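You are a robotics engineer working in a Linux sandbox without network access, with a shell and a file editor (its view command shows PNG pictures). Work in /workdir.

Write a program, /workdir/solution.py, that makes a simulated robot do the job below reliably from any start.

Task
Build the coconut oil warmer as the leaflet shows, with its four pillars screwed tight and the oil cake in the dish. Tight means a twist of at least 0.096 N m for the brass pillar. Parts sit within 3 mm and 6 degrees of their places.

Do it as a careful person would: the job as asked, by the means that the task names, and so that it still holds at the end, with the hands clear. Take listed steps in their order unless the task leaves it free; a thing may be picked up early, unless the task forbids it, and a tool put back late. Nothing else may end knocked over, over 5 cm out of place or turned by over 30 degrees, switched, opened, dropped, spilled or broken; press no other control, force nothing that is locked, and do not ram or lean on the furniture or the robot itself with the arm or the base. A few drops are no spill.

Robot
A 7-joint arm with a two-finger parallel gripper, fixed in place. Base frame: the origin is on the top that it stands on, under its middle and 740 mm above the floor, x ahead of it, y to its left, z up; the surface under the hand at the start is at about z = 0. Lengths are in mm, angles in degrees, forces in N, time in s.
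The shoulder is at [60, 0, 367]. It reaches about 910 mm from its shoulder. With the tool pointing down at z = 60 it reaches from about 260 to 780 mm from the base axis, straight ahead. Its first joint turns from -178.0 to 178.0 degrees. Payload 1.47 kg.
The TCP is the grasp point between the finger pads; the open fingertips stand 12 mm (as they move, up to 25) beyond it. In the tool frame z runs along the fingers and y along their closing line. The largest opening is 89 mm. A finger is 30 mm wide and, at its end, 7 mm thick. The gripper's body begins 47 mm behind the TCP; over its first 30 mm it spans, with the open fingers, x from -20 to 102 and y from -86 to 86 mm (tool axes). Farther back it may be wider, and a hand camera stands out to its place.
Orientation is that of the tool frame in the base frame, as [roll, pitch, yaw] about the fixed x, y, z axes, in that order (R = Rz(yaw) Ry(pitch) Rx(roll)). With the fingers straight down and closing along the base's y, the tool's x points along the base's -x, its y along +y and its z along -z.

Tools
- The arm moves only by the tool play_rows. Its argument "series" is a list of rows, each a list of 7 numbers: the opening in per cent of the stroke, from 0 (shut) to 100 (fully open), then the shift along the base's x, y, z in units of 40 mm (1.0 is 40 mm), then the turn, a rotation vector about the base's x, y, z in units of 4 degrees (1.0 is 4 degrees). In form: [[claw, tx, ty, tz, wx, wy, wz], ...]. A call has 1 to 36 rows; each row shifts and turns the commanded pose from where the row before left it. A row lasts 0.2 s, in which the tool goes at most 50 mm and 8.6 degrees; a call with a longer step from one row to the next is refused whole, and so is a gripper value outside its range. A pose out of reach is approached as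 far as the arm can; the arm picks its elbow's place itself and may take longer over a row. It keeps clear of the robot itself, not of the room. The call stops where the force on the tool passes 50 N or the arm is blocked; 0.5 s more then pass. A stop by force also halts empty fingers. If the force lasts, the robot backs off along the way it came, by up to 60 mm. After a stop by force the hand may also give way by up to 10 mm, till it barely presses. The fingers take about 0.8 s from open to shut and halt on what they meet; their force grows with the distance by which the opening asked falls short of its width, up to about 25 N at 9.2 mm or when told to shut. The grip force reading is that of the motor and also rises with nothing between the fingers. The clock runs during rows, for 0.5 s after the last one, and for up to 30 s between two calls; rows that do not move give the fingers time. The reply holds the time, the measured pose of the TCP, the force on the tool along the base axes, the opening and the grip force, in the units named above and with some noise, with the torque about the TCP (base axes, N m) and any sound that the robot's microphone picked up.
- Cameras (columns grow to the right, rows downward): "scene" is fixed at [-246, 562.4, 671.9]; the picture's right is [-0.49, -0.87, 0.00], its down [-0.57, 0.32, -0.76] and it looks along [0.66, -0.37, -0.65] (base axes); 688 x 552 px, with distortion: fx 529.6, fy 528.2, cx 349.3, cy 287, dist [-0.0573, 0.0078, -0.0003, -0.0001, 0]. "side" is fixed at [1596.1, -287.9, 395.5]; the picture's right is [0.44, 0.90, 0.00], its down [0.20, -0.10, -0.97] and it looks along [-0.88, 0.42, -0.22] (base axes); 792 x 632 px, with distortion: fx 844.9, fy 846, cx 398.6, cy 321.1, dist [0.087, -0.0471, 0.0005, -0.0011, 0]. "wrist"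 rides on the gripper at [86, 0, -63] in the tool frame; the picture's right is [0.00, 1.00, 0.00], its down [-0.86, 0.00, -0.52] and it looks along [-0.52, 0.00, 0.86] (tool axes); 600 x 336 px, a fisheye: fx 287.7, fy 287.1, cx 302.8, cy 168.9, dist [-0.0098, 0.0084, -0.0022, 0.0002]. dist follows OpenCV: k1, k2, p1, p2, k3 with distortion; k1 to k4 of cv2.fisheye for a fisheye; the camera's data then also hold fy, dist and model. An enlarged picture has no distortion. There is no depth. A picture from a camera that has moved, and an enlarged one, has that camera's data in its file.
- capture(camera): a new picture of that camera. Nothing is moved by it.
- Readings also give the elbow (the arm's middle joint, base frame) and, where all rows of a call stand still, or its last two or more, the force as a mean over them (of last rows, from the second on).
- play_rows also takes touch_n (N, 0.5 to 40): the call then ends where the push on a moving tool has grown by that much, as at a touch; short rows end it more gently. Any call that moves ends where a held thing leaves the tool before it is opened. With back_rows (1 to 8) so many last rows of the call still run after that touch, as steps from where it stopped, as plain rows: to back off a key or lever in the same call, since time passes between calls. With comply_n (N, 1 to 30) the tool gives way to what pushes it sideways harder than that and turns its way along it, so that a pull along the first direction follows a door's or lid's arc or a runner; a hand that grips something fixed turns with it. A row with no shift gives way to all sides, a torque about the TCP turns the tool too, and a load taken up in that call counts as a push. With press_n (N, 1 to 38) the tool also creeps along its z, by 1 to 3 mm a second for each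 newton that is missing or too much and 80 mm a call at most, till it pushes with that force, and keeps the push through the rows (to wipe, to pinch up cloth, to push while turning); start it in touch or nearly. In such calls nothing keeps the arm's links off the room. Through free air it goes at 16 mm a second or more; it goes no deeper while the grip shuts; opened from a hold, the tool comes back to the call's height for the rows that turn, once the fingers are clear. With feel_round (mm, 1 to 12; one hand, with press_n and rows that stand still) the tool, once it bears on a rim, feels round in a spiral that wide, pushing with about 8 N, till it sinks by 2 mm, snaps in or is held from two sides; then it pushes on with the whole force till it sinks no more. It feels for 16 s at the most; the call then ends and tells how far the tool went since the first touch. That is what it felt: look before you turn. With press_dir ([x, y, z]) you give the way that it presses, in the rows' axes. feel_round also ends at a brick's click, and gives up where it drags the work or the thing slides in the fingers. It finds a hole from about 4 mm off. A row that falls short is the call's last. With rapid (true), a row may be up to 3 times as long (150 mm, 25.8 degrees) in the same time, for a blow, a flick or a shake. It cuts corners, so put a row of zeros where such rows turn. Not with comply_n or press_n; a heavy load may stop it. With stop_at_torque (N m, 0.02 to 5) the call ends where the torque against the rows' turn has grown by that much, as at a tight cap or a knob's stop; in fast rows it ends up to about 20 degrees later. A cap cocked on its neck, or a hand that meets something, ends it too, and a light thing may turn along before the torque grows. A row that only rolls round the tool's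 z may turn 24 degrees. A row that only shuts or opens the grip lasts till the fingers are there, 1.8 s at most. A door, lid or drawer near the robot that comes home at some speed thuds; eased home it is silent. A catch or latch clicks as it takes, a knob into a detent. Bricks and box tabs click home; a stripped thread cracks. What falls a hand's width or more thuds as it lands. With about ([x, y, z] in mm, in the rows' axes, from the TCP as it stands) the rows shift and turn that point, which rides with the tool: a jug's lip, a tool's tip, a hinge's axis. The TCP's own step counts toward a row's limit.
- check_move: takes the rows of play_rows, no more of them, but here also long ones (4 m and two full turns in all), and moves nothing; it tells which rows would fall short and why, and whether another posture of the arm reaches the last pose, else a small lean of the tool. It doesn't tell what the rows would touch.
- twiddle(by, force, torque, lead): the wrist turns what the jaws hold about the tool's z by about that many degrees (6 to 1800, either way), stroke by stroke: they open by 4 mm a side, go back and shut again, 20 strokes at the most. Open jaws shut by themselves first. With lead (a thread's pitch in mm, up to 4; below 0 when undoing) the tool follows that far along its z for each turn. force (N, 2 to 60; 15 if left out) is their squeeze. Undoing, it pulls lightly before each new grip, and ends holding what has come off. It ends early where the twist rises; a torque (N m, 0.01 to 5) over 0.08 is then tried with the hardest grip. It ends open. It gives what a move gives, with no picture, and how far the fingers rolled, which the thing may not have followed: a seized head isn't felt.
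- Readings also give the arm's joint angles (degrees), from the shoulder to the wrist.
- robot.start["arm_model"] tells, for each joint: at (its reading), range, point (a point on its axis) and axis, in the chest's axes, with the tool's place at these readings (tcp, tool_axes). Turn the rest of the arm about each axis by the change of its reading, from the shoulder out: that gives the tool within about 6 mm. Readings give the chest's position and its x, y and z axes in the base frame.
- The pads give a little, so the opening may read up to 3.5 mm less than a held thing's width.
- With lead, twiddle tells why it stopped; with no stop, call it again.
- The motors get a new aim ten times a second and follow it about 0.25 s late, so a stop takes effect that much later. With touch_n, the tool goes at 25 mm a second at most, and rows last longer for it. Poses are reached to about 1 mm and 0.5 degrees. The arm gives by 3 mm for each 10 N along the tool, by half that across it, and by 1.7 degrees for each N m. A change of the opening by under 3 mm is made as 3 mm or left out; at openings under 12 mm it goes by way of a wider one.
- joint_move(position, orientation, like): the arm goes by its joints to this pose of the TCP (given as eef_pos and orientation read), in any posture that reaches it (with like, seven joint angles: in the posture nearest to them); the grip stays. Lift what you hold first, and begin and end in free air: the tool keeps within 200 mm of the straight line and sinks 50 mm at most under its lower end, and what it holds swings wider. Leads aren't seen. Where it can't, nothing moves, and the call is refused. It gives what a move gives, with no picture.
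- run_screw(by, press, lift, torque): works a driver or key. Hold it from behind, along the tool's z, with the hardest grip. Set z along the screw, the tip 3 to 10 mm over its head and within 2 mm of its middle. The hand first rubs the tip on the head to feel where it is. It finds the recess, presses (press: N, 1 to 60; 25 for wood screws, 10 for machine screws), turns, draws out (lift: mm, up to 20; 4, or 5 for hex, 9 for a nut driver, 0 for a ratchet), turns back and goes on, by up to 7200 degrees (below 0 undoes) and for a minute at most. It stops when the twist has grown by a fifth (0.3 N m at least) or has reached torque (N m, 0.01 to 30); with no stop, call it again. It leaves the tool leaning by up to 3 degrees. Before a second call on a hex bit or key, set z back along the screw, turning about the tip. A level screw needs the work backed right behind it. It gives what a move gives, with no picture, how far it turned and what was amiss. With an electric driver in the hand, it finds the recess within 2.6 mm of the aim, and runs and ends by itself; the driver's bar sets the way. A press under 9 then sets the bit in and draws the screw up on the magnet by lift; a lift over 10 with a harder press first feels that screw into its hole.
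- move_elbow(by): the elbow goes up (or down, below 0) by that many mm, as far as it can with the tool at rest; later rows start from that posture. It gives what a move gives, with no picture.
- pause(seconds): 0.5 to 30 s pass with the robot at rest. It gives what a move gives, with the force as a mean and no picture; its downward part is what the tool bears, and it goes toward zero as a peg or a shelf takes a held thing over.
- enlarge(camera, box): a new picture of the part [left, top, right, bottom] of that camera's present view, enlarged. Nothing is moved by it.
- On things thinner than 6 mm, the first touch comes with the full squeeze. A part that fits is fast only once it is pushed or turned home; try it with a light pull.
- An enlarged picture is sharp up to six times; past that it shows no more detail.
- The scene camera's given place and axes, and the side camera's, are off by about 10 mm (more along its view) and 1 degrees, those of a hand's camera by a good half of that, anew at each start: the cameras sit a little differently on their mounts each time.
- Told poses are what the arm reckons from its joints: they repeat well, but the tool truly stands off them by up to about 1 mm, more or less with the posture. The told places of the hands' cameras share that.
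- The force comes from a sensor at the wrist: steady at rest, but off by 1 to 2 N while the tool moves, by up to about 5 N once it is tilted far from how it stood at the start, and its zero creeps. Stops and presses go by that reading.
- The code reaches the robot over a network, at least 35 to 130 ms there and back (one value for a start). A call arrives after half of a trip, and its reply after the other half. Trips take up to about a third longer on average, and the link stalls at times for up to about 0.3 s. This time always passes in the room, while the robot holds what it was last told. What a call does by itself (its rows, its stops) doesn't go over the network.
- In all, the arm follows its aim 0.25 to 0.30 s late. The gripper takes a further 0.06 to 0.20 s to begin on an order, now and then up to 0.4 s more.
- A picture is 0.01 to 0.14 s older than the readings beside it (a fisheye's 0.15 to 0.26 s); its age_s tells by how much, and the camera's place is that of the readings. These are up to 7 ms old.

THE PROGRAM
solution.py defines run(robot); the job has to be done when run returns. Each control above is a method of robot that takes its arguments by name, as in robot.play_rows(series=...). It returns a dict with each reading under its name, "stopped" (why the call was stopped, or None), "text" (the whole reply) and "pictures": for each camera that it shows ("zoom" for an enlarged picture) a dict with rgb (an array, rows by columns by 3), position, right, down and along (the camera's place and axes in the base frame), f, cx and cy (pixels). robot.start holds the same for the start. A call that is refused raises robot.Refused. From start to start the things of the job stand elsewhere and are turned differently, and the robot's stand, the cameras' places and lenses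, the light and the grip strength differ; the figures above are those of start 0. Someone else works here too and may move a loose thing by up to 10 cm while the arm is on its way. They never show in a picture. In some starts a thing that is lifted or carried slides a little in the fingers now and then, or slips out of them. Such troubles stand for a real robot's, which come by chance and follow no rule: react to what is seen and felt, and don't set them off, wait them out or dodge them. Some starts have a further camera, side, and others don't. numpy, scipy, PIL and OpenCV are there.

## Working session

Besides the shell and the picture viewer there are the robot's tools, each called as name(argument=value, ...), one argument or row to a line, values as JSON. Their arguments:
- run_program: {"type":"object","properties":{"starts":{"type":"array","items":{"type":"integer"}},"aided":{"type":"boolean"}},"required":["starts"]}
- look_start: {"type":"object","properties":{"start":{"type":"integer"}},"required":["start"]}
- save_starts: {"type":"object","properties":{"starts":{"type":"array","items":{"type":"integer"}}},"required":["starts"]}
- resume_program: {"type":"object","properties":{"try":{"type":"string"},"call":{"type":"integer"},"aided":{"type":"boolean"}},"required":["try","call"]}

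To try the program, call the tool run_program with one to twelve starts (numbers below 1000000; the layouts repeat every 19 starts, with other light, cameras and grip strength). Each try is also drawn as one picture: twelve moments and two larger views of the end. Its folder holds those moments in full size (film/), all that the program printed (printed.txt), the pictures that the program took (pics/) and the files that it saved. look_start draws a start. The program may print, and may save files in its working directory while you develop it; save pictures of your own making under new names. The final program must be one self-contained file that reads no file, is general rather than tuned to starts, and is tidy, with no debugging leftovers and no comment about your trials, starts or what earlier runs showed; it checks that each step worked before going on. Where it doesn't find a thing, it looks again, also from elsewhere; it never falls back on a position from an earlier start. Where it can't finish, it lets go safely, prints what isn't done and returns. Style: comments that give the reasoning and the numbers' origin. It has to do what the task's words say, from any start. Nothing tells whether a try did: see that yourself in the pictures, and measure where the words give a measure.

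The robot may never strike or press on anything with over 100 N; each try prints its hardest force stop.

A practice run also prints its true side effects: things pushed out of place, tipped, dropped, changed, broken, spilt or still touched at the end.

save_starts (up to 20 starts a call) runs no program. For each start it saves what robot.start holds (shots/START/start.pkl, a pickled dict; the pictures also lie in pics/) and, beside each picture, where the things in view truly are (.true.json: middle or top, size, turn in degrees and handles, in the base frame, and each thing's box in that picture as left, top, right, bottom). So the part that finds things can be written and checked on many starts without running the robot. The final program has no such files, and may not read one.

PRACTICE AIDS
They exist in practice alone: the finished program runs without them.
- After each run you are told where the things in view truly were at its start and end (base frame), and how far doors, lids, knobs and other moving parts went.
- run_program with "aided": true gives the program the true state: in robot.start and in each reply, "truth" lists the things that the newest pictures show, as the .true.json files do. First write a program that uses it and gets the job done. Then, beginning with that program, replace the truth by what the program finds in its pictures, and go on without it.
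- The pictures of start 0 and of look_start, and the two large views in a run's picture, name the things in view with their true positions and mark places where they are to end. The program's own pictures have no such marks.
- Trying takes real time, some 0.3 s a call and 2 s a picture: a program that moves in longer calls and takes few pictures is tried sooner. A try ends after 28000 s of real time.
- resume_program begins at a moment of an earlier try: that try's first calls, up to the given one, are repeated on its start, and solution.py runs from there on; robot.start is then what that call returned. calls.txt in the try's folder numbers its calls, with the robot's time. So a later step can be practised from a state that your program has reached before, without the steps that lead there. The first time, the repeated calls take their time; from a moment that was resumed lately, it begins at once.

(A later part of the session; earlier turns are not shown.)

```bash
cd /workdir/dev; cat p3.py; cat tail.py; cat mkres.py; cat sh.py
```

```text
# ------------------------------------------------------------------------------ the arm

SHOULDER = np.array([60.0, 0.0, 367.0])
UPPER_ARM, FOREARM = 297.7, 351.2       # from the arm model: shoulder to elbow to wrist


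def tool_turn(yaw, tilt=0.0):
    """Fingers down and camera toward `yaw`; a tilt leans the fingers that way too."""
    return turn(z=yaw) @ turn(y=-tilt) @ turn(x=180)


def polar(pose):
    """A tool pose as radius, azimuth and height, yaw from that azimuth, and two tilts."""
    azimuth = heading(pose[:3, 3] - SHOULDER)
    roll, pitch, yaw = Rotation.from_matrix((pose @ turn(x=180))[:3, :3]).as_euler("xyz", True)
    radius = np.linalg.norm(pose[:2, 3] - SHOULDER[:2])
    return np.array([radius, azimuth, pose[2, 3], wrap(yaw - azimuth), -pitch, roll])


def from_polar(radius, azimuth, height, yaw=0.0, tilt=0.0, roll=0.0):
    place = SHOULDER * [1, 1, 0] + radius * toward(azimuth) + [0, 0, height]
    return shift(*place) @ tool_turn(azimuth + yaw, tilt) @ turn(x=roll)


def forearm(pose):
    """Elbow and wrist for a tool pose with the elbow up, or None if that is out of reach.

    The wrist lies 247 mm behind the TCP and 76 mm in toward the shoulder. It can be 135
    to 649 mm from the shoulder, and the last joint turns 175 degrees either way. A wall may
    be close behind the stand, so the elbow must not lean back beyond the stand.
    """
    _, azimuth, _, yaw, _, _ = polar(pose)
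    along, outward = pose[:3, 2], toward(azimuth)
    aside = outward - (outward @ along) * along
    wrist = pose[:3, 3] - 247 * along - 76 * aside / np.linalg.norm(aside)
    span = np.linalg.norm(wrist - SHOULDER)
    off_base = 140 - 115 * ramp(wrist[2], 450, 570)
    if not 155 < span < 643 or (wrist - SHOULDER) @ outward < off_base or abs(yaw) > 162:
        return None
    line = (wrist - SHOULDER) / span
    up = np.array([0, 0, 1]) - line[2] * line
    run = (UPPER_ARM ** 2 - FOREARM ** 2 + span ** 2) / (2 * span)
    elbow = SHOULDER + run * line + np.sqrt(UPPER_ARM ** 2 - run ** 2) * up / np.linalg.norm(up)
    return (elbow, wrist) if (elbow - SHOULDER) @ outward > -105 else None


def blend(start, end, share):
    pose = turn(*share * turn_between(start, end)) @ start
    pose[:3, 3] = start[:3, 3] + share * (end[:3, 3] - start[:3, 3])
    return pose


def stride(start, end):
    """How far the hand's outer parts go between two polar poses: sideways, and in all."""
    change = end - start
    arc = np.radians(change[..., 1]) * (start[..., 0] + end[..., 0]) / 2
    sideways = np.hypot(change[..., 0], arc) + 1.7 * np.linalg.norm(change[..., 3:], axis=-1)
    return sideways, np.hypot(sideways, change[..., 2])


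class Arm:
    """Moves the arm through poses and takes its pictures."""

    def __init__(self, robot):
        self.robot, self.hand = robot, Thing("hand")
        self.lens = robot.start["pictures"]["wrist"]
        # The TCP's readings stand off the camera's told places by a fixed mm or so.
        self.offset = (told_pose(self.lens) @ inverse(CAMERA))[:3, 3] - robot.start["eef_pos"]
        self._read(robot.start)
        self.aim, self.claw, self.mount = self.pose, 100.0, np.eye(4)

    @property
    def pose(self):
        return self.hand.pose

    @property
    def opening(self):
        return self.reading["width"]

    def _read(self, reading):
        self.reading, pose = reading, shift(*self.offset + reading["eef_pos"])
        pose[:3, :3] = Rotation.from_euler("xyz", reading["orientation"], degrees=True).as_matrix()
        self.hand.put(pose)
        return reading

    def act(self, control, **arguments):
        """Runs a control that leaves the tool where it sees fit."""
        reply = self._read(getattr(self.robot, control)(**arguments))
        self.aim = self.pose
        return reply

    def _rows(self, poses):
        return [[self.claw, *((b[:3, 3] - a[:3, 3]) / 40).tolist(), *(turn_between(a, b) / 4).tolist()]
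                for a, b in zip(poses, poses[1:])]

    def reaches(self, path):
        """The arm's own word on a path, which is thinned to the rows that one call takes."""
        series = self._rows([self.aim] + path[::-(len(path) // 36 + 1)][::-1])
        return "every row is in reach" in self.robot.check_move(series=series)["text"]

    def follow(self, path, step=40.0, **guard):
        """Goes along a path, `step` mm a row and gently at its ends. Returns why it stopped, if so."""
        path = [self.aim] + path
        lengths = np.cumsum([0] + [1e-6 + max(np.linalg.norm(b[:3, 3] - a[:3, 3]) / step,
                                              np.linalg.norm(turn_between(a, b)) / 8)
                                   for a, b in zip(path, path[1:])])
        paces = np.ones(int(lengths[-1]) + 1)
        if step > 10:
            paces = np.r_[0.3, 0.7, paces[1:], 0.6, 0.3, 0.1] if lengths[-1] > 0.2 else paces
        marks = np.interp(np.cumsum(paces) / paces.sum() * lengths[-1], lengths, range(len(path)))
        legs = np.minimum(marks.astype(int), len(path) - 2)
        rows = self._rows([self.aim] + [blend(path[i], path[i + 1], mark - i)
                                        for i, mark in zip(legs, marks)])
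        for first in range(0, len(rows), 36):
            stopped = self.act("play_rows", series=rows[first:first + 36], **guard)["stopped"]
            if stopped:
                return stopped
        # The joints stick by some tenths of a mm, so only half of what is left is a lasting error.
        if apart(self.pose, path[-1]) < 2:
            self.aim = blend(path[-1], self.pose, 0.5)
        return None

    def go(self, path, step=40.0, **guard):
        """Like `follow`, but it has to arrive. After a press the arm's own aim is some mm off."""
        for way in (path, path[-1:], path[-1:]):
            stopped = self.follow(way, step, **guard)
            if stopped:
                raise Trouble(f"a move was stopped: {stopped}")
            if apart(self.pose, path[-1]) < 2.5:
                return
        raise Trouble("the arm fell short of a pose")

    def raise_elbow(self):
        """The elbow drifts sideways from move to move, which may be toward the wall."""
        sideways = toward(polar(self.pose)[1] + 90)
        if abs((self.reading["elbow"] - SHOULDER) @ sideways) > 50:
            self.act("move_elbow", by=100)

    def settle(self, pose, points):
        """Goes to a pose nearby till these points of the tool frame are within 0.35 mm, seen from above."""
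        for _ in range(4):
            self.go([pose])
            if np.abs(carry(self.pose, points) - carry(pose, points))[:, :2].max() < 0.35:
                break

    def grip(self, opening):
        """Opens the fingers so wide, or shuts them with all their force if told 0."""
        claw = float(np.clip(100 * opening / OPEN, 0, 100))
        if claw != self.claw:
            self.claw = claw
            self._read(self.robot.play_rows(series=[[claw, 0, 0, 0, 0, 0, 0]]))

    def rest(self):
        """Waits till a picture, which is up to 0.26 s old, shows the arm standing still."""
        self._read(self.robot.pause(seconds=0.5))

    def _view(self, picture):
        self.hand.put(told_pose(picture) @ inverse(CAMERA))
        balls = hand_balls(self.opening)
        balls[:, :3] = carry(self.pose, balls[:, :3])
        return View(picture, self.mount, balls)

    def wide_view(self):
        return self._view(self.robot.capture(camera="wrist")["pictures"]["wrist"])

    def close_up(self, thing, margin):
        """An enlarged picture of a thing's place and so many mm round it; None if out of view."""
        ring = [(thing.radius + margin) * toward(angle) + [0, 0, z]
                for angle in range(0, 360, 30) for z in (-margin / 2, thing.height + margin / 2)]
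        return self.enlarge(carry(thing.pose, np.array(ring)))

    def enlarge(self, points):
        pixels = project(self.lens, self.pose @ CAMERA @ self.mount, points)
        # Beyond 45 degrees from its axis an enlarged picture would be stretched out of use.
        low, high = np.clip([pixels.min(0), pixels.max(0)], [70, 0], [530, 336])
        if (high - low).min() < 15:
            return None
        reply = self.robot.enlarge(camera="wrist", box=[*low.tolist(), *high.tolist()])
        return self._view(reply["pictures"]["zoom"])


# ======== practice only
import pickle, traceback, time
np.set_printoptions(legacy='1.25',precision=2,suppress=True,linewidth=200)
_LOG=open('log.txt','w'); _D=[]; _J=[None]; _N=[0]
def log(*a):
    print(f"{_J[0].arm.reading['t']:6.1f}" if _J[0] else '',*a,file=_LOG,flush=True)
class Spy:
    def __init__(s,r): s.r=r; s.start=r.start; s.Refused=r.Refused
    def __getattr__(s,n):
        def f(**k):
            r=getattr(s.r,n)(**k); _N[0]+=1
            if n in('twiddle',) or r.get('stopped') or (n=='check_move' and 'every row is in reach' not in r['text']) or 'sound' in r['text'] or 'feel_round' in k:
                log(f'   #{_N[0]}',n,{a:b for a,b in k.items() if a!='series'},' | '.join(l for l in r['text'].split('\n') if not l.startswith(('chest','elbow','t:','gripper_f','joint','orientation','mean f','torque'))).replace('the force on the tool changed by as much as was asked','TOUCH').replace("; the commanded pose now lies on the row's line, as far along as the tool got",'')[:520])
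            return r
        return f
_match=match
def match(view,thing,riders,others,reach,pivot=None):
    p0=thing.pose; s=_match(view,thing,riders,others,reach,pivot); p1=thing.pose
    F=p0 if pivot is None else pivot; F=np.eye(4) if pivot is None else F
    if not hasattr(view,'id'): view.id=_N[0]+1000*sum(d['id']%1000==_N[0] for d in _D); _D.append(dict(id=view.id,pic=view.picture,mount=view.mount,balls=view.balls,fits=[],hand=_J[0].arm.pose,width=_J[0].arm.opening))
    held=thing.on is _J[0].arm.hand
    [d for d in _D if d['id']==view.id][0]['fits'].append(dict(kind=thing.kind,p0=p0,p1=p1,s=s,held=held,reach=list(reach),pivot=pivot,riders=[(r.kind,r.pose) for r in riders],others=[(r.kind,r.pose) for r in others]))
    if reach[0] not in (24,) and not (reach[2]==14) and (reach[3]!=10 or s>.6): log(f"   #{view.id} fit {thing.kind}{' HELD' if held else ''} {s:.2f} d",(p1[:3,3]-p0[:3,3])@F[:3,:3],'rot',turn_between(p0,p1)@F[:3,:3],'at',p1[:3,3].round(1))
    return s
def _wrap(cls,name,after=None):
    f=getattr(cls,name)
    def g(self,*a,**k):
        t=time.time()
        try: r=f(self,*a,**k)
        except Trouble as e:
            if not hasattr(e,'seen'): e.seen=1; log(f'#{_N[0]}',name,'TROUBLE',str(e)[:90]); print(round(_J[0].arm.reading['t']),name,*[x.kind for x in a if isinstance(x,Thing)],str(e).replace('a move was stopped: stopped in row','')[:40])
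            raise
        o=after(self,*a,r)
        if o is not None: log(f'#{_N[0]}',name,*[x.kind for x in a if isinstance(x,Thing)],o,f'({time.time()-t:.0f}s)')
        return r
    setattr(cls,name,g)
_st=lambda s,*a:f"{polar(s.arm.pose).round(0)} w{s.arm.opening} g{s.arm.reading['gripper_force']} e{(s.arm.reading['elbow']-SHOULDER)@toward(polar(s.arm.pose)[1]+90):.0f}"
_wrap(Job,'choose_grasp',lambda s,p,r:f"{polar(p.pose@r[0]).round()} open {r[1]} theta {180-lean(r[0]):.0f}")
_wrap(Job,'choose_seating',lambda s,p,seats,r:f"{polar(s.hand_at(p,*r)).round()} fall {r[2]} {'' if r[0].host else 'RELAY'}" if r else 'NONE')
for n in 'pick recover screw_down centre_cake let_go'.split(): _wrap(Job,n,_st)
_S={}
def _done(s,p,seat,r):
    if not r: return None
    W=s.world; ix=lambda t:None if t is None else W.things.index(t)
    st={k:v for k,v in s.robot.start.items() if k!='pictures'}; st['pictures']={k:{a:b for a,b in v.items() if a!='rgb'} for k,v in s.robot.start['pictures'].items()}
    _S[len(_S)]=dict(call=_N[0],kind=p.kind,things=[(ix(t.on),t.local) for t in W.things],table=W.table,mount=s.arm.mount,start=st); pickle.dump(_S,open('states.pkl','wb'))
    return f"DONE off {(p.pose[:3,3]-seat.pose[:3,3])}"
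_wrap(Job,'advance',_done)
_wrap(Job,'lower',lambda s,part,seat,spin,fall,r:f"{r} off {part.pose[:3,3]-seat.pose[:3,3]} lean {lean(part.pose):.1f} F {s.arm.reading['wrist_force']}")
_wrap(Scout,'calibrate',lambda s,r:f"{s.arm.mount[:3,3]} {turn_between(np.eye(4),s.arm.mount)}")
_wrap(Scout,'try_travel',lambda s,*a:None if a[-1] else f'NO WAY {polar(s.arm.aim).round()} {polar(a[0]).round()}')
_wrap(Scout,'spot_fallen',lambda s,v,p,r:'not found' if p.pose is None else f'FOUND {p.middle()} lean {lean(p.pose):.0f}')
_wrap(Job,'prepare',lambda s,r:{t.kind:(*t.pose[:2,3].round().astype(int).tolist(),round(heading(t.pose[:,0]))) for t in s.world.things[:10] if t.pose is not None})
_init=Job.__init__
def _i(self,robot): _init(self,robot); _J[0]=self
Job.__init__=_i
_run=run
def run(robot):
    t=time.time()
    try: _run(Spy(robot))
    except Exception as e:
        print('END',repr(e)[:200]); log('END',repr(e),[f'{f.name}:{f.lineno}' for f in traceback.extract_tb(e.__traceback__) if f.name not in 'gf'])
        robot.capture(camera='wrist'); robot.capture(camera='scene')
    finally:
        for d in _D: d['pic']={**d['pic'],'rgb':cv2.imencode('.jpg',d['pic']['rgb'],[1,97,cv2.IMWRITE_JPEG_SAMPLING_FACTOR,cv2.IMWRITE_JPEG_SAMPLING_FACTOR_444])[1]}
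        pickle.dump(_D,open('fits.pkl','wb')); print('sim',_J[0].arm.reading['t'],'real',round(time.time()-t))
import sys,pickle,base64,zlib
S=pickle.load(open(f'/workdir/runs/{sys.argv[1]}/states.pkl','rb')); n=int(sys.argv[2]); st=S[n]; print(st['kind'],'call',st['call'])
open('res.py','w').write(f'''
import base64,zlib
_ST=pickle.loads(zlib.decompress(base64.b64decode({base64.b64encode(zlib.compress(pickle.dumps(st)))!r})))
_i0=Job.__init__
def _i1(s,robot):
    robot.start=_ST['start']; _i0(s,robot); W=s.world; _N[0]=_ST['call']
    for t,(on,loc) in zip(W.things,_ST['things']): t.on=None if on is None else W.things[on]; t.local=loc
    L=W['leaflet']
    if L.pose[2,2]>.8: L.put(L.pose@turn(x=90))
    W.table=_ST['table']; s.arm.mount=_ST['mount']; s.scout.calibrated=True; s.arm.act('pause',seconds=.5); s.arm.claw=100*s.arm.opening/OPEN
Job.__init__=_i1
Job.prepare=lambda s:True
_steps=Job.steps
Job.steps=lambda s:_steps(s)[{n+1}:]
''')
import sys,pickle,glob
exec(open('/workdir/dev/final.py').read())
from mont import mont
np.set_printoptions(precision=2,suppress=True,linewidth=170)
def load(run):
    D=pickle.load(open(glob.glob(f'/workdir/runs/{run}*')[0]+'/fits.pkl','rb')) if not run.endswith('pkl') else pickle.load(open(run,'rb'))
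    return D
def vw(d):
    p=dict(d['pic']); p['rgb']=cv2.imdecode(p['rgb'],1); return View(p,d['mount'],d['balls'])
def draw(v,things,others=[],k=2):
    im=cv2.resize(v.picture['rgb'][...,::-1],None,fx=k,fy=k,interpolation=cv2.INTER_CUBIC)
    if things:
      for u in v.project(v.outline(things,others)[0]): cv2.circle(im,(int((u[0]*k+(k-1)/2)*16),int((u[1]*k+(k-1)/2)*16)),40,(255,0,255),-1,cv2.LINE_AA,4)
    return im
TH=lambda L:[Thing(k,p) for k,p in L]
if __name__=='__main__':
    D={d['id']:d for d in load(sys.argv[1]+'/fits.pkl' if '/' in sys.argv[1] else sys.argv[1])}; ims=[]
    for i in sys.argv[4:]:
        d=D[int(i)]; f=d['fits'][-1] if d['fits'] else None
        im=draw(vw(d),[Thing(f['kind'],f['p1'])]+TH(f['riders']),TH(f['others'])) if f else draw(vw(d),[])
        cv2.putText(im,i,(10,50),0,1.6,(0,0,255),3); ims.append(im)
    mont(ims,'/workdir/v/a.png',int(sys.argv[2]),int(sys.argv[3]))
```

```bash
cd /workdir/dev; cat p4.py
```

```text
# ------------------------------------------------------------------------------ keeping clear

ROOM = 22.0             # kept round the hand on its way, for what the shapes leave out
OVER_LOOSE = 175.0      # a TCP this high clears the racked brush (133 mm) with the fingertips


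class World:
    """What stands where, and how much room it leaves."""

    def __init__(self, hand):
        self.hand = hand
        self.loose = [Thing(kind) for kind in LOOKS]
        fixtures = [Thing("leaflet"), Thing("rest"), Thing("stand", np.eye(4))]
        self.things = self.loose + fixtures
        self.things += [Thing(kind, shift(x, y, RACK_FLOOR), self["rack"]) for kind, x, y in RACK_PLACES]
        self.table = []         # places where things have lain, so where the table surely is

    def __getitem__(self, kind):
        return next(thing for thing in self.things if thing.kind == kind)

    @property
    def held(self):
        return next((thing for thing in self.things if thing.on is self.hand), None)

    def known(self, but=None):
        """The things whose poses are known, without `but` and what rides on it."""
        return [thing for thing in self.things if thing.pose is not None and not thing.rides(but)]

    def fit(self, view, thing, reach, pivot=None):
        riders = [other for other in self.things if other is not thing and other.rides(thing)]
        return match(view, thing, riders, self.known(but=thing), reach, pivot)

    def room(self, poses, balls, but=None):
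        """At each tool pose, the balls' least gap from things and wall, and from the table."""
        centres = np.array([carry(pose, balls[:, :3]) for pose in poses])
        things = [thing for thing in self.known(but=self.hand) if thing is not but]
        gaps, leaflet = clearance(things, centres, 80.0), self["leaflet"].pose
        if leaflet is not None:
            # The leaflet has its back to the wall, which is 290 mm or more behind its foot.
            behind = (centres - leaflet[:3, 3]) @ toward(heading(leaflet[:, 0]) + 90)
            gaps = np.minimum(gaps, 280 - behind)
        return (gaps - balls[:, 3]).min(1), (centres[..., 2] - balls[:, 3]).min(1)

    def arm_fits(self, poses):
        """Whether the poses are in reach, with the 55 mm thick forearm clear of the leaflet."""
        links = [forearm(pose) for pose in poses]
        if any(link is None for link in links):
            return False
        leaflet = [thing for thing in self.known() if thing.kind == "leaflet"]
        return clearance(leaflet, np.linspace(*np.swapaxes(links, 0, 1), 8), 80.0).min() > 65

    def routes(self, start, goal, balls, cramped):
        """Clear ways between two tool poses, each as a list of legs, the best first.

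        The legs join points over either end and in the middle of the arm's reach, where the
        tool can turn and tilt freely. A load is carried low, in case it slips. The empty
        hand rather goes over the tallest loose thing, in case that has been moved.
        A `cramped` way, as from under the stand's platform, may wind and makes do with less room.
        """
        a, b = polar(start), polar(goal)
        nodes = [end + [0, 0, rise, 0, 0, 0] for rise in range(0, 220, 24) for end in (a, b)]
        for share, radius, height in itertools.product((0, 0.5, 1), (330, 440, 560), range(150, 420, 50)):
            node = a + share * (b - a)
            nodes.append(np.r_[radius, node[1], height, node[3:]])
        if cramped:
            scatter = np.random.default_rng(0).uniform([-50, -16, 0, 0, -12, 0], [90, 16, 140, 0, 12, 0], (70, 6))
            nodes += [*a + scatter, *b + scatter]

        def gaps(poses):
            return np.minimum(*self.room(poses, balls))

        # Near its ends a way may be as tight as they are, and has to open out from there.
        leaving, arriving = np.minimum(gaps([start, goal]) - 1, 6)

        def clear(steps):
            poses = [from_polar(*step) for step in steps]
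            needed = np.minimum(leaving + stride(a, steps)[0] / 2, arriving + stride(b, steps)[0] / 2)
            inner = [pose for pose in poses[::2] if apart(pose, start) > 30]
            return ((not inner or self.arm_fits(inner))
                    and (gaps(poses) >= np.minimum(needed, ROOM / 3 if cramped else ROOM)).all())

        nodes = np.array(nodes[:2] + [node for node in nodes[2:] if clear(node[None])])
        sideways, lengths = stride(nodes[:, None], nodes)
        heights = (nodes[:, None, 2] + nodes[:, 2]) / 2
        toll = heights / 150 if self.held else 2 * ramp(OVER_LOOSE - heights, 0, 50)
        costs, legs = lengths + toll * sideways + 30, {}
        while True:
            totals, onward = dijkstra(costs, indices=1, return_predecessors=True)
            if np.isinf(totals[0]):
                return
            hops, here = [], 0
            while here != 1:
                hops.append((here, onward[here]))
                here = onward[here]
            for i, j in hops:
                if (i, j) not in legs:
                    steps = np.linspace(nodes[i], nodes[j], int(lengths[i, j] / 12) + 2)
                    legs[i, j] = [from_polar(*step) for step in steps[1:]] if clear(steps) else None
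            blocked = [hop for hop in hops if legs[hop] is None]
            if not blocked:
                yield [legs[hop] for hop in hops]
            for i, j in blocked or [max(hops, key=lambda hop: lengths[hop])]:
                costs[i, j] = costs[j, i] = np.inf

    def free_spots(self):
        """Bare places between those where things have lain, the roomiest in easy reach first."""
        spots = np.array([a + share * (b - a) for a, b in itertools.combinations(self.table, 2)
                          for share in np.linspace(0, 1, 9)])
        gaps = np.min([clearance(self.known(but=self.hand), spots + [0, 0, z], 110.0)
                       for z in (8, 80)], 0)
        radii = np.linalg.norm((spots - SHOULDER)[:, :2], axis=1)
        merits = gaps - np.maximum(np.abs(radii - 500) - 100, 0) / 2
        for _ in range(3):
            spot = spots[merits.argmax()]
            yield spot
            merits[np.linalg.norm(spots - spot, axis=1) < 80] = -np.inf


# ------------------------------------------------------------------------------ looking about

SURE = 0.65             # right fits bear out 0.75 or more of their edges, wrong ones under 0.6


class Scout:
    """Takes the arm from place to place, and keeps the world's poses true to its pictures."""

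    def __init__(self, robot, arm, world):
        self.arm, self.world, self.slate = arm, world, world["slate"]
        self.calibrated = False
        # The scene camera is aimed at the middle of the work, well clear of the walls.
        scene = robot.start["pictures"]["scene"]
        place, along = np.array(scene["position"]), np.array(scene["along"])
        self.middle = heading(place - along * place[2] / along[2] - SHOULDER)

    def try_travel(self, goal, opening=OPEN):
        """Goes to a pose and comes to rest there. False, and no move, if there is no clear way."""
        arm, load = self.arm, self.world.held
        if load is None:
            extra = hand_balls(opening)
        else:
            skin = carry(load.local, load.skin()[::2])
            extra = np.column_stack([skin, np.ones(len(skin))])
        balls = np.vstack([hand_balls(arm.opening), extra])
        routes = [self.world.routes(arm.aim, goal, balls, cramped) for cramped in (False, True)]
        for legs in itertools.chain(*(itertools.islice(ways, 10) for ways in routes)):
            if arm.reaches(sum(legs, [])):
                if load is None:
                    arm.claw = 100 * opening / OPEN
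                for leg in legs:
                    arm.go(leg, 32.0 if load else 45.0)
                arm.raise_elbow()
                arm.rest()
                return True
        return False

    def travel(self, goal, opening=OPEN):
        if not self.try_travel(goal, opening):
            raise Trouble("there is no clear way for the arm")

    @staticmethod
    def lookout(radius, azimuth, yaw=0.0):
        """A pose from which the camera looks down on a place from about 0.5 m."""
        return from_polar(np.interp(radius, [150, 700], [375, 590]), azimuth, 400, yaw,
                          tilt=np.interp(radius, [150, 560], [8, 31]) * (yaw == 0))

    def lookouts(self, near=None):
        """Over a place and from either side of it, then all round."""
        if near is not None:
            radius, azimuth = polar(shift(*near))[:2]
            yield self.lookout(radius, azimuth)
            for side in (1, -1):
                yield self.lookout(radius, azimuth + 14 * side, 70 * side)
        for aside, radius in itertools.product((0, 25, -25, 55, -55, 85, -85), (230, 640)):
            yield self.lookout(radius, self.middle + aside)

    def sight(self, thing, margin=12.0):
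        """Corrects the place of a thing that stands flat. False, and no change, if it isn't there."""
        view, before = self.arm.close_up(thing, margin + 4), thing.local
        # Grey on grey and in its own shade, the built-up slate shows fewer of its edges.
        needed = SURE - 0.1 * (thing is self.slate)
        if view and self.world.fit(view, thing, [margin, margin, 0, 0, 0, 5 * (not thing.round)]) > needed:
            return True
        thing.local = before
        return False

    def sight_askew(self, part, reach, pivot=None):
        """Like `sight`, for a part that may lean or lie."""
        view, before = self.arm.close_up(part, 16), part.local
        pivot = part.pose @ shift(z=part.height / 2) if pivot is None else pivot
        if view and self.world.fit(view, part, reach, pivot) > SURE:
            return True
        part.local = before
        return False

    def identify(self, pose, kind):
        """Takes a close-up of a patch and gives its place to the thing that fits it best."""
        world, (colour, _, _, period) = self.world, LOOKS[kind]
        pose = shift(z=REST_TOP * (kind == "plate")) @ pose
        view, trials = self.arm.close_up(Thing(kind, pose), 20), []
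        if view is None:
            return
        rivals = [world[kind]] if period else [thing for thing in world.loose if thing.round
                                               and thing.on is None and colour_of(thing) == colour]
        for rival, spin in itertools.product(rivals, (0, 180) if period == 180 else (0,)):
            before, rival.local = rival.local, pose @ turn(z=spin)
            support = world.fit(view, rival, [16, 16, 0, 0, 0, 7 * bool(period)])
            if not self.calibrated:
                support = world.fit(view, rival, [3, 3, 14, 2, 2, 1])
            trials.append((support, rival, rival.pose))
            rival.local = before
        support, winner, pose = max(trials, key=lambda trial: trial[0])
        if support > SURE and winner.pose is None:
            winner.put(pose)
            world.table.append(pose[:3, 3] * [1, 1, 0])
            if kind == "plate":
                world["rest"].put(shift(z=-REST_TOP) @ pose)

    def spot(self, view, thing):
        """Looks in a wide picture, and closer where it seems so, for a thing upright on the table."""
        for pose in candidates(view, thing.kind):
            covered = view.hidden(pose[None, :3, 3] + [0, 0, 10], self.world.known())[0]
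            if thing.pose is None and not covered:
                self.identify(pose, thing.kind)

    def spot_fallen(self, wide, part):
        """Looks for a part in its likely poses, then in any: where it was last, or its colour shows."""
        others = self.world.known()

        def coloured():
            body = part.middle() + 0.7 * (carry(part.pose, part.skin()) - part.middle())
            body = body[~wide.hidden(body, others)]
            return len(body) > 0 and wide.share(colour_of(part), body[None]).mean() > -0.3

        def in_the_open(view):
            """A scrap of an outline fits anywhere, above all in the leaflet's print."""
            return (2 * len(view.outline([part], others)[0]) > len(view.outline([part], [])[0])
                    and clearance([self.world["leaflet"]], part.middle()[None])[0] > 25)

        for pose in part.likely:
            part.put(pose)
            if self.sight(part, 6) and coloured():
                return
        part.put(None)
        patches = stray_patches(wide, part, self.slate, [t for t in others if t is not self.slate])
        patches.sort(key=lambda patch: np.linalg.norm(patch - part.last_seen))
        finds = []
        for place in [part.last_seen * [1, 1, 0]] + patches[:3]:
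            span = 50 + np.hypot(part.radius, part.height / 2)
            view = self.arm.enlarge(place + list(itertools.product((-span, span), (-span, span), (0, 110))))
            if view is None:
                continue
            for pose in resting_poses(view, wide, part, others, place, 44):
                part.put(pose)
                reach = [4, 4, 4, 10, 10, 5 * (not part.round)]
                support = self.world.fit(view, part, reach, pose @ shift(z=part.height / 2))
                if support > SURE and apart(part.pose, pose) < 12 and coloured() and in_the_open(view):
                    finds.append((support, part.pose))
                part.put(None)
            if any(support > 0.85 for support, _ in finds):
                break
        if finds:
            part.put(max(finds, key=lambda find: find[0])[1])
            if part.kind in ("chimney", "cake") and lean(part.pose) > 90:       # alike at both ends
                part.put(part.pose @ shift(z=part.height) @ turn(x=180))

    def search(self, things):
        """Finds those of the things that are missing."""
        def missing():
            return [thing for thing in things if thing.local is None]

        for lookout in self.lookouts(missing()[0].last_seen) if missing() else ():
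            if not self.try_travel(lookout):
                continue
            view = self.arm.wide_view()
            for thing in missing():
                if thing.kind in LOOKS:
                    self.spot(view, thing)
            for thing in missing():
                if thing.kind in GRIPS and thing.last_seen is not None and self.slate.local is not None:
                    self.spot_fallen(view, thing)
            if not missing():
                return
        if missing():
            raise Trouble(f"the {missing()[0].kind} is nowhere to be seen")

    def review(self):
        """After a touch that wasn't expected, checks the loose things round the hand."""
        place = self.arm.pose[:3, 3] * [1, 1, 0]
        if self.try_travel(next(self.lookouts(place))):
            for thing in self.world.loose:
                if (thing.on is None and thing.pose is not None and lean(thing.pose) < 1
                        and apart(thing.pose, shift(*place)) < 200 and not self.sight(thing)):
                    thing.lose()

    def unfold(self):
        """Rises over the leaflet, goes to the middle and takes a plain elbow-up posture there."""
        arm = self.arm
        high, last_joint = polar(arm.pose), arm.reading["joint angles"][6]
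        high[2:4] = 400, wrap(high[3] + last_joint) - last_joint
        arm.follow([from_polar(*high)])
        arm.follow([from_polar(*step) for step in np.linspace(high, [400, self.middle, 400, 0, 0, 0], 20)])
        goal = from_polar(400, self.middle, 400)
        arm.act("joint_move", position=(goal[:3, 3] - arm.offset).tolist(),
                orientation=Rotation.from_matrix(goal[:3, :3]).as_euler("xyz", True).tolist(),
                like=[self.middle, -15, 0, 120, 0, 75, 0])

    def calibrate(self):
        """Measures the camera's mount, which is off by up to 12 mm and a degree, on the slate.

        Turning the hand on the spot shows where the camera is about the tool's axis;
        two views from aside show how it is turned.
        """
        arm, slate = self.arm, self.slate
        slate.put(None)
        self.search([slate])
        radius, azimuth = polar(slate.pose)[:2]
        aside, views = np.degrees(80 / radius), []
        for swing, height, yaw in ((aside, 300, 0), (-aside, 300, 0),
                                   (0, 170, 0), (0, 170, -115), (0, 170, 115)):
            self.travel(from_polar(radius, azimuth + swing, height, yaw))
            views.append(arm.close_up(slate, 10))
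        for _ in range(2):
            flat = shift(*slate.pose[:2, 3]) @ turn(z=heading(slate.pose[:, 0]))
            sightings = []
            for view in views:
                slate.put(flat)
                self.world.fit(view, slate, [24, 24, 0, 0, 0, 4])
                if self.world.fit(view, slate, [3, 3, 14, 2, 2, 1]) > SURE:
                    sightings.append((view, slate.pose))
            if len(sightings) < 3:
                break
            mount, miss = measure_mount(sightings, slate)
            for view in views:
                view.mount = mount
        if len(sightings) < len(views) or miss > 0.5:
            raise Trouble("the camera's mount can't be measured")
        arm.mount, self.calibrated = mount, True

    def survey(self):
        """Finds the loose things and the leaflet, which tells where the wall is."""
        views, leaflet = [], self.world["leaflet"]
        for lookout in itertools.islice(self.lookouts(), 6):
            self.travel(lookout)
            views.append(self.arm.wide_view())
            for thing in self.world.loose:
                if thing.pose is None:
                    self.spot(views[-1], thing)
            if len(views) > 1:
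                leaflet.put(find_leaflet(views[-2:], self.world.known(but=leaflet)))
            if leaflet.pose is not None:
                return
        raise Trouble("the leaflet is nowhere to be seen")
```

```bash
cd /workdir/dev; cat p5.py
```

```text
# ------------------------------------------------------------------------------ the job

# How each part is gripped: its width there, and the fingertips' height over its underside.
# Low parts are held high, so that the fingers stay over the rims that they go into. The
# plate is wider than the hand opens, so one finger goes into its middle hole.
GRIPS = {"pillar": (18, 56), "cup": (43.4, 6.5), "tealight": (36.6, 7), "chimney": (58, 34),
         "plate": (41.6, -3), "dish": (58, 22), "cake": (40, 10), "lid": (16, 16.5),
         "dipper": (20, 88), "brush": (16, 96)}
PLATE_GRIP_OFFSET = 38.2        # from the plate's middle to midway between those fingers
HOVER = 80.0            # from so far back along the fingers a part is in mid-picture
STEEPEST = 52.0         # a tool tilted further has its body or camera on the table
CAKE_GRIP = 37.5        # holds the cake with 2 to 3 N, well under the 7 N that might dent it
TIGHT = 0.16            # N m: well over the 0.096 asked, to allow for the sensor's error
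MISHAPS = 7             # so many troubles in one step mean that it can't be done


class Seat:
    """A part's pose on its host, or on the table if there is none.

    The part sinks by `depth` into its fit. Where the fingers can't follow, it may be let go
    up to `fall` higher. It counts as there within `play`, and the task's 6 degrees.
    """

    def __init__(self, host, local, depth=0, fall=0, play=3):
        self.host, self.local, self.depth, self.fall, self.play = host, local, depth, fall, play

    @property
    def pose(self):
        return self.local if self.host is None else self.host.pose @ self.local

    def holds(self, part):
        return apart(part.pose, self.pose) < self.play and lean(part.pose) < 6


def grasp_pose(part, yaw, tilt, bite=0.0):
    """The tool pose that grips a part; the tilt is about the closing line, so the pads lie flat."""
    width, tips = GRIPS[part.kind]
    pose = part.pose @ shift(z=tips) @ tool_turn(yaw, tilt)
    # A tilted finger has a low corner. Gripping near it keeps it off the table.
    if part.kind == "plate":
        return pose @ shift(7 * pose[2, 0], PLATE_GRIP_OFFSET, bite - fingertip(width))
    return pose @ shift(np.clip(30 * pose[2, 0], -10, 10), 0, bite - fingertip(width))


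def awkwardness(pose):
    """A cost for tilting the tool, above all sideways, and for turning the last joint far."""
    if 180 - lean(pose) > STEEPEST:
        return np.inf
    _, _, _, yaw, tilt, roll = polar(pose)
    return abs(tilt) * (1 + abs(np.sin(np.radians(yaw)))) + tilt ** 2 / 60 + 2 * abs(roll) + abs(yaw) / 40


class Job:
    def __init__(self, robot):
        self.robot, self.arm = robot, Arm(robot)
        self.world = World(self.arm.hand)
        self.scout = Scout(robot, self.arm, self.world)
        self.slate = self.world["slate"]

    def cheapest(self, trials, weigh):
        """Of (cost, choice), the cheapest that has room and that the arm says it can reach.

        `weigh` turns a choice into its further cost, its tool poses and its outcome, or None.
        """
        queue = sorted((cost, n, choice, None) for n, (cost, choice) in enumerate(trials) if cost < np.inf)
        while queue:
            cost, n, choice, poses = heapq.heappop(queue)
            if poses is None:
                weighed = weigh(*choice)
                if weighed:
                    heapq.heappush(queue, (cost + weighed[0], n, weighed[2], weighed[1]))
                continue
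            way = np.linspace(polar(self.arm.aim), polar(poses[0]), 6)
            if self.arm.reaches([from_polar(450, *step[1:]) for step in way] + poses):
                return choice
        return None

    # ---- taking a part

    def choose_grasp(self, part):
        """The tool's pose in the part's frame, and its opening.

        Tool and grip are as upright as reach and room allow. A part on its side is thus
        taken aslant, so that the tool can stand it up by tilting as far the other way.
        """
        width, world = GRIPS[part.kind][0], self.world
        bites = (8, 5.5, 3, 0) if lean(part.pose) > 20 else (0, -2.5, -5)

        def weigh(yaw, tilt):
            for bite, gap in itertools.product(bites, (8, 4)):
                grasp = grasp_pose(part, yaw, tilt, bite)
                poses = [grasp @ shift(z=-back) for back in (HOVER, 45, 25, 10, 0)] + [shift(z=30) @ grasp]
                if not world.arm_fits(poses[::4] + poses[5:]):
                    return None
                balls = hand_balls(width + 2 * gap)
                gaps, floor = (np.min(room) for room in world.room(poses, balls, but=part))
                own = clearance([part], carry(grasp, balls[:, :3])) - balls[:, 3]
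                if gaps > 2.5 and floor > 1.5 and own.min() > -1:
                    cost = 2 * max(0, 12 - gaps) + 8 - gap + 8 * (bites[0] - bite)
                    return cost, poses, (inverse(part.pose) @ grasp, width + 2 * gap)
            return None

        angles = itertools.product(range(0, 360, 10 if part.round else 90), range(-140, 141, 5))
        choice = self.cheapest([(awkwardness(grasp_pose(part, yaw, tilt)) + tilt ** 2 / 60, (yaw, tilt))
                                for yaw, tilt in angles], weigh)
        if choice is None:
            raise Trouble(f"the hand has no way to the {part.kind}")
        return choice

    def locate(self, part):
        """Looks at a part from the pose before its grip, and gives it up for lost if it isn't there."""
        scout, rack = self.scout, self.world["rack"]
        if part.on is rack:
            if not scout.sight(rack):
                return rack.lose()
            # The rack's holes are loose enough for a lean of 12 degrees.
            seen = scout.sight_askew(part, [1.5, 1.5, 0, 13, 13, 0], part.pose)
        elif lean(part.pose) < 0.01:
            seen = scout.sight(part)
        else:
            seen = scout.sight_askew(part, [6, 6, 6, 8, 8, 4 * (not part.round)])
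        if not seen:
            part.lose()

    def reach_for(self, grasp):
        """Goes the last stretch along the fingers, ready to stop at a touch."""
        arm = self.arm
        arm.go([grasp @ shift(z=-HOVER)])
        if not arm.follow([grasp], 5.0, touch_n=6):
            arm.settle(grasp, np.zeros((1, 3)))
        elif apart(arm.pose, grasp) < 4:
            arm.go([arm.pose @ shift(z=-1)])
        else:
            raise Trouble("the fingers met something on their way down")

    def pick(self, part):
        """Takes a part, unless it turns out not to be where it was thought."""
        arm, (width, tips) = self.arm, GRIPS[part.kind]
        grasp, opening = self.choose_grasp(part)
        self.scout.travel(part.pose @ grasp @ shift(z=-HOVER), opening)
        expected = part.pose @ grasp
        self.locate(part)
        if part.pose is None or apart(part.pose @ grasp, expected) > 7:
            return
        self.reach_for(part.pose @ grasp)
        arm.grip(CAKE_GRIP if part.kind == "cake" else 0)
        arm.rest()
        if not self.feels(part) or arm.opening > width + 5:
            raise Trouble(f"the fingers closed to {arm.opening} mm on the {part.kind}")
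        part.likely = [part.pose]
        way_out = part.pose[:3, 2] if part.on else np.array([0, 0, 1])
        # The fingers have centred the part between them.
        centre = 0 if part.round else PLATE_GRIP_OFFSET + (width - arm.opening) / 2
        local = inverse(arm.pose) @ part.pose
        part.on, part.local = arm.hand, shift(y=-centre - carry(local, np.array([0, 0, tips]))[1]) @ local
        arm.go([shift(*30 * way_out) @ arm.aim], 6.0)
        arm.rest()
        self.check_hold(part)

    def feels(self, part):
        """Shut on nothing the motor still pushes, and the cake's light grip doesn't shut further."""
        return self.arm.opening > GRIPS[part.kind][0] - 6 and self.arm.reading["gripper_force"] > 1

    def check_hold(self, part):
        """Sees how a part lies in the fingers, where it may have slid or swung."""
        if not self.feels(part):
            raise Trouble(f"the {part.kind} has slipped out")
        view, before = self.arm.close_up(part, 10), part.local
        pivot = self.arm.pose @ shift(z=fingertip(self.arm.opening) - 8)
        trials = [(SURE, before)]
        for reach in ([4, 1, 4, 1.5, 4], [12, 1, 12, 1.5, 20]):
            part.local = before
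            trials.append((self.world.fit(view, part, [*reach, 2 * (not part.round)], pivot), part.local))
            if trials[-1][0] > 0.8:
                break
        part.local = max(trials, key=lambda trial: trial[0])[1]

    # ---- seating a part

    def hand_at(self, part, seat, spin, fall):
        return shift(z=fall) @ seat.pose @ turn(z=spin) @ inverse(part.local)

    def choose_seating(self, part, seats):
        """A seat, the part's turn about its axis and its fall, for which the hand has room."""
        world, shut, opened = self.world, hand_balls(self.arm.opening), hand_balls(self.arm.opening + 9)

        def weigh(seat, spin):
            for fall in range(seat.fall + 1):
                goal = self.hand_at(part, seat, spin, fall)
                poses = [shift(z=up) @ goal for up in (HOVER, 45, 25, 10, 0)]
                poses += [goal @ shift(z=-back) for back in (25, HOVER)]
                if not world.arm_fits(poses[::2]):
                    return None
                gaps, floor = world.room(poses, np.vstack([shut, opened]))
                if min(gaps.min(), floor.min()) > 0.7:
                    return 3 * fall + 2 * max(0, 12 - gaps[:4].min()), poses, (seat, spin, fall)
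            return None

        spins = itertools.product(seats, range(0, 360, 10 if part.round else 90))
        return self.cheapest([(awkwardness(self.hand_at(part, *choice, 0)), choice) for choice in spins], weigh)

    def lower(self, part, seat, spin, fall):
        """Lowers a part into its seat by touch. False if it meets something higher, or nothing."""
        arm = self.arm
        goal = self.hand_at(part, seat, spin, fall)
        feet = [(0, 0, 0)] if part.round else [(*corner, 0) for corner in CORNERS]
        above = max(seat.depth - fall, 0) + 3
        arm.go([shift(z=arm.pose[2, 3] - goal[2, 3]) @ goal])
        arm.go([shift(z=above + 12) @ goal], 15.0)
        if arm.follow([shift(z=above) @ goal], 3.0, touch_n=5):
            return False
        arm.settle(shift(z=above) @ goal, carry(part.local, np.array(feet, float)))
        if not arm.follow([shift(z=-4.0 * (fall == 0)) @ goal], 1.5, touch_n=4) and not fall:
            return False
        if arm.pose[2, 3] - goal[2, 3] > 2.5 and self.feels(part) and seat.host and not fall:
            arm.act("play_rows", series=[[arm.claw, 0, 0, 0, 0, 0, 0]] * 5,
                    press_n=8, feel_round=3, press_dir=[0, 0, -1])
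        return arm.pose[2, 3] - goal[2, 3] < 2.5 and self.feels(part)

    def withdraw(self):
        self.arm.go([self.arm.pose @ shift(z=-25)], 6.0)
        self.arm.go([self.arm.aim @ shift(z=25 - HOVER)], 20.0)
        self.arm.rest()

    def place(self, part, seats):
        """Brings the held part to one of the seats. False if its grip suits none of them."""
        arm, scout = self.arm, self.scout
        choice = self.choose_seating(part, seats)
        if choice is None:
            return False
        seat, spin, _ = choice
        expected = self.hand_at(part, *choice)
        scout.travel(shift(z=HOVER) @ expected)
        self.check_hold(part)
        if seat.host and not scout.sight(self.slate):
            self.slate.lose()
            return True
        if seat.host not in (None, self.slate):
            scout.sight(seat.host, 1.5)
        goal = self.hand_at(part, *choice)
        # After a slide in the fingers, the room round the hand has to be judged anew.
        if apart(goal, expected) > 3 or np.linalg.norm(turn_between(goal, expected)) > 3:
            return True
        if not self.lower(part, *choice):
            raise Trouble(f"the {part.kind} won't go down into its place")
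        off = np.clip(part.pose[:2, 3] - seat.pose[:2, 3], -1, 1) * (part.kind != "pillar")
        part.put(shift(*off) @ seat.pose @ turn(z=spin), seat.host)
        arm.grip(arm.opening + 9)
        self.withdraw()
        return True

    def put_down(self, part):
        """Sets a part on the table for a new grip: upright if the hand can, else on its side."""
        spots = [shift(*spot) for spot in self.world.free_spots()]
        lying = [spot @ turn(z=yaw) @ shift(z=part.radius) @ turn(y=90) @ shift(z=-part.height / 2)
                 for spot in spots for yaw in range(0, 360, 30)]
        if not any(self.place(part, [Seat(None, pose) for pose in poses]) for poses in (spots, lying)):
            raise Trouble(f"there is no way to put the {part.kind} down")

    def confirm(self, part, seat):
        """Whether a look shows the part in its seat. What isn't seen there counts as lost."""
        scout = self.scout
        if apart(self.arm.pose, seat.pose) > 250:
            scout.travel(next(scout.lookouts(seat.pose[:3, 3])))
        # A part that was found in its seat after a fall is taken to sit flat there.
        spin = heading(part.pose[:, 0]) - heading(seat.pose[:, 0])
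        off = part.pose[:2, 3] - seat.pose[:2, 3]
        part.put(shift(*off) @ seat.pose @ turn(z=spin), seat.host)
        if not scout.sight(self.slate):
            self.slate.lose()
        elif part.height > 80:      # the slender parts lean as far as their fit allows
            if not scout.sight_askew(part, [1.5, 1.5, 0, 4, 4, 0], part.pose):
                part.lose()
        elif not scout.sight(part, seat.play):
            part.lose()
        return part.pose is not None and seat.holds(part)

    def stand_over(self, place, opening):
        """Hovers with the tool upright over a place on the slate. Returns its turn there."""
        def weigh(attitude):
            poses = [shift(*place + [0, 0, up]) @ attitude for up in (HOVER, 0)]
            return (0, poses, attitude) if self.world.arm_fits(poses) else None

        attitudes = [tool_turn(yaw) for yaw in range(0, 360, 10)]
        attitude = self.cheapest([(awkwardness(shift(*place) @ a), [a]) for a in attitudes], weigh)
        if attitude is None:
            raise Trouble("the hand can't stand upright over the slate")
        self.scout.travel(shift(*place + [0, 0, HOVER]) @ attitude, opening)
        if not self.scout.sight(self.slate):
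            self.slate.lose()
            raise Trouble("the slate has been moved")
        return attitude

    def screw_down(self, pillar, seat):
        """Grips a pillar that stands on its stud, and turns it till it is tight."""
        arm = self.arm
        pillar.put(seat.pose, self.slate)
        attitude = self.stand_over(grasp_pose(pillar, 0, 0)[:3, 3], GRIPS["pillar"][0] + 16)
        self.reach_for(shift(*grasp_pose(pillar, 0, 0)[:3, 3]) @ attitude)
        # The thread takes four turns, and one call makes three.
        for _ in range(4):
            reply = arm.act("twiddle", by=1800, force=15, torque=TIGHT, lead=1)
            arm.claw = 100 * arm.opening / OPEN
            if "rose to the torque" in reply["text"]:
                seat.local = shift(*seat.local[:2, 3], SLATE_TOP)
                pillar.put(seat.pose, self.slate)
                return self.withdraw()
        raise Trouble("a pillar doesn't get tight")

    def centre_cake(self, cake, seat):
        """The cake may land up to 5 mm off the dish's middle. Shut fingertips slide it there."""
        arm, top = self.arm, [0, 0, 18 + fingertip(0)]
        attitude = self.stand_over(cake.pose[:3, 3] + top, 0)
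        touch = shift(*cake.pose[:3, 3] + top) @ attitude
        arm.go([shift(z=20) @ touch], 15.0)
        if not arm.follow([shift(z=4) @ touch], 3.0, touch_n=4):
            arm.settle(shift(z=4) @ touch, np.zeros((1, 3)))
            arm.follow([shift(z=-3) @ touch], 0.6, touch_n=2)
        if abs(arm.pose[2, 3] - touch[2, 3]) > 2:
            raise Trouble("the fingers didn't come down on the cake")
        # Half a mm deeper they press with about 3 N, and the cake goes with them.
        pressed = shift(z=-0.5) @ arm.pose
        arm.go([pressed, shift(*seat.pose[:2, 3] - cake.pose[:2, 3]) @ pressed], 1.0)
        cake.put(seat.pose, seat.host)
        self.withdraw()

    # ---- the steps

    def advance(self, part, seat):
        """Does what comes next for a part. True once it is seen where it belongs."""
        self.scout.search([thing for thing in self.world.things if thing.kind != "rest"])
        if part is self.world.held:
            part.likely[1:] = [seat.pose]
            if not self.place(part, [seat]):
                self.put_down(part)
        elif not seat.holds(part):
            self.pick(part)
        elif not self.confirm(part, seat):
            return False
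        elif part.kind == "pillar" and seat.local[2, 3] > SLATE_TOP:
            self.screw_down(part, seat)
        elif part.kind == "cake" and apart(part.pose, seat.pose) > 1.8:
            self.centre_cake(part, seat)
        else:
            return True
        return False

    def recover(self):
        """Backs off after a trouble, and takes note of what is no longer where it was."""
        arm, part = self.arm, self.world.held
        arm.act("pause", seconds=1)
        if part and self.feels(part):
            arm.follow([shift(z=25) @ arm.pose], 6.0, touch_n=8)
            return
        if part:
            part.lose()
        if arm.opening > 3 and arm.reading["gripper_force"] > 1:
            arm.grip(arm.opening + 9)
        if arm.pose[2, 3] < 250:
            arm.follow([arm.pose @ shift(z=-HOVER)], 8.0)
            if not part and self.scout.calibrated:
                self.scout.review()

    def persist(self, action):
        """Repeats an action till it says that it is done, and recovers from its troubles."""
        mishaps = 0
        for _ in range(5 * MISHAPS):
            try:
                if action():
                    return
            except (Trouble, self.robot.Refused):
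                mishaps += 1
                if mishaps == MISHAPS:
                    raise
                self.recover()
        raise Trouble("it keeps coming out wrong")

    def prepare(self):
        if not self.scout.calibrated:
            self.scout.unfold()
            self.scout.calibrate()
        self.scout.survey()
        self.scout.search(self.world.loose)
        return True

    def steps(self):
        """The leaflet's steps in their order, each as a part and its seat."""
        world, slate = self.world, self.slate
        pillars = [thing for thing in world.things if thing.kind == "pillar"]
        steps = [(pillar, Seat(slate, shift(*stud, 24), 6)) for pillar, stud in zip(pillars, STUDS)]
        steps += [(world["cup"], Seat(slate, shift(*RING, SLATE_TOP), 4, fall=1)),
                  (world["tealight"], Seat(world["cup"], shift(z=6), 8, fall=8)),
                  (world["chimney"], Seat(slate, shift(*RING, SLATE_TOP), 14)),
                  (world["plate"], Seat(slate, shift(*RING, SLATE_TOP + 78), 11)),
                  (world["dish"], Seat(world["plate"], shift(z=-2), 10)),
                  (world["cake"], Seat(world["dish"], shift(z=14), 28, fall=30, play=7)),
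                  (world["lid"], Seat(world["dish"], shift(z=37), 5))]
        return steps + [(world[kind], Seat(slate, shift(*at, SLATE_TOP), 26)) for kind, at in SOCKETS.items()]

    def let_go(self):
        """Sets down what is in the hand: on a bare spot, or else right where it is."""
        arm, world = self.arm, self.world
        with contextlib.suppress(Trouble, self.robot.Refused):
            if world.held:
                self.put_down(world.held)
        if world.held:
            arm.follow([shift(z=-arm.pose[2, 3]) @ arm.pose], 5.0, touch_n=4)
            arm.grip(arm.opening + 9)
            arm.follow([arm.pose @ shift(z=-HOVER)], 8.0)

    def build(self):
        left = self.steps()
        # At the end the parts that lie on top are checked once more, from well clear of them.
        on_top = left[-3:]
        try:
            self.persist(self.prepare)
            while left:
                self.persist(lambda: self.advance(*left[0]))
                left.pop(0)
            left = on_top
            self.scout.try_travel(next(self.scout.lookouts(self.slate.pose[:3, 3])))
            while left:
                self.persist(lambda: self.advance(*left[0]))
                left.pop(0)
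        except (Trouble, self.robot.Refused) as trouble:
            self.let_go()
            print(f"Stopped, because {trouble}. Not done:", ", ".join(part.kind for part, _ in left))


def run(robot):
    Job(robot).build()
```

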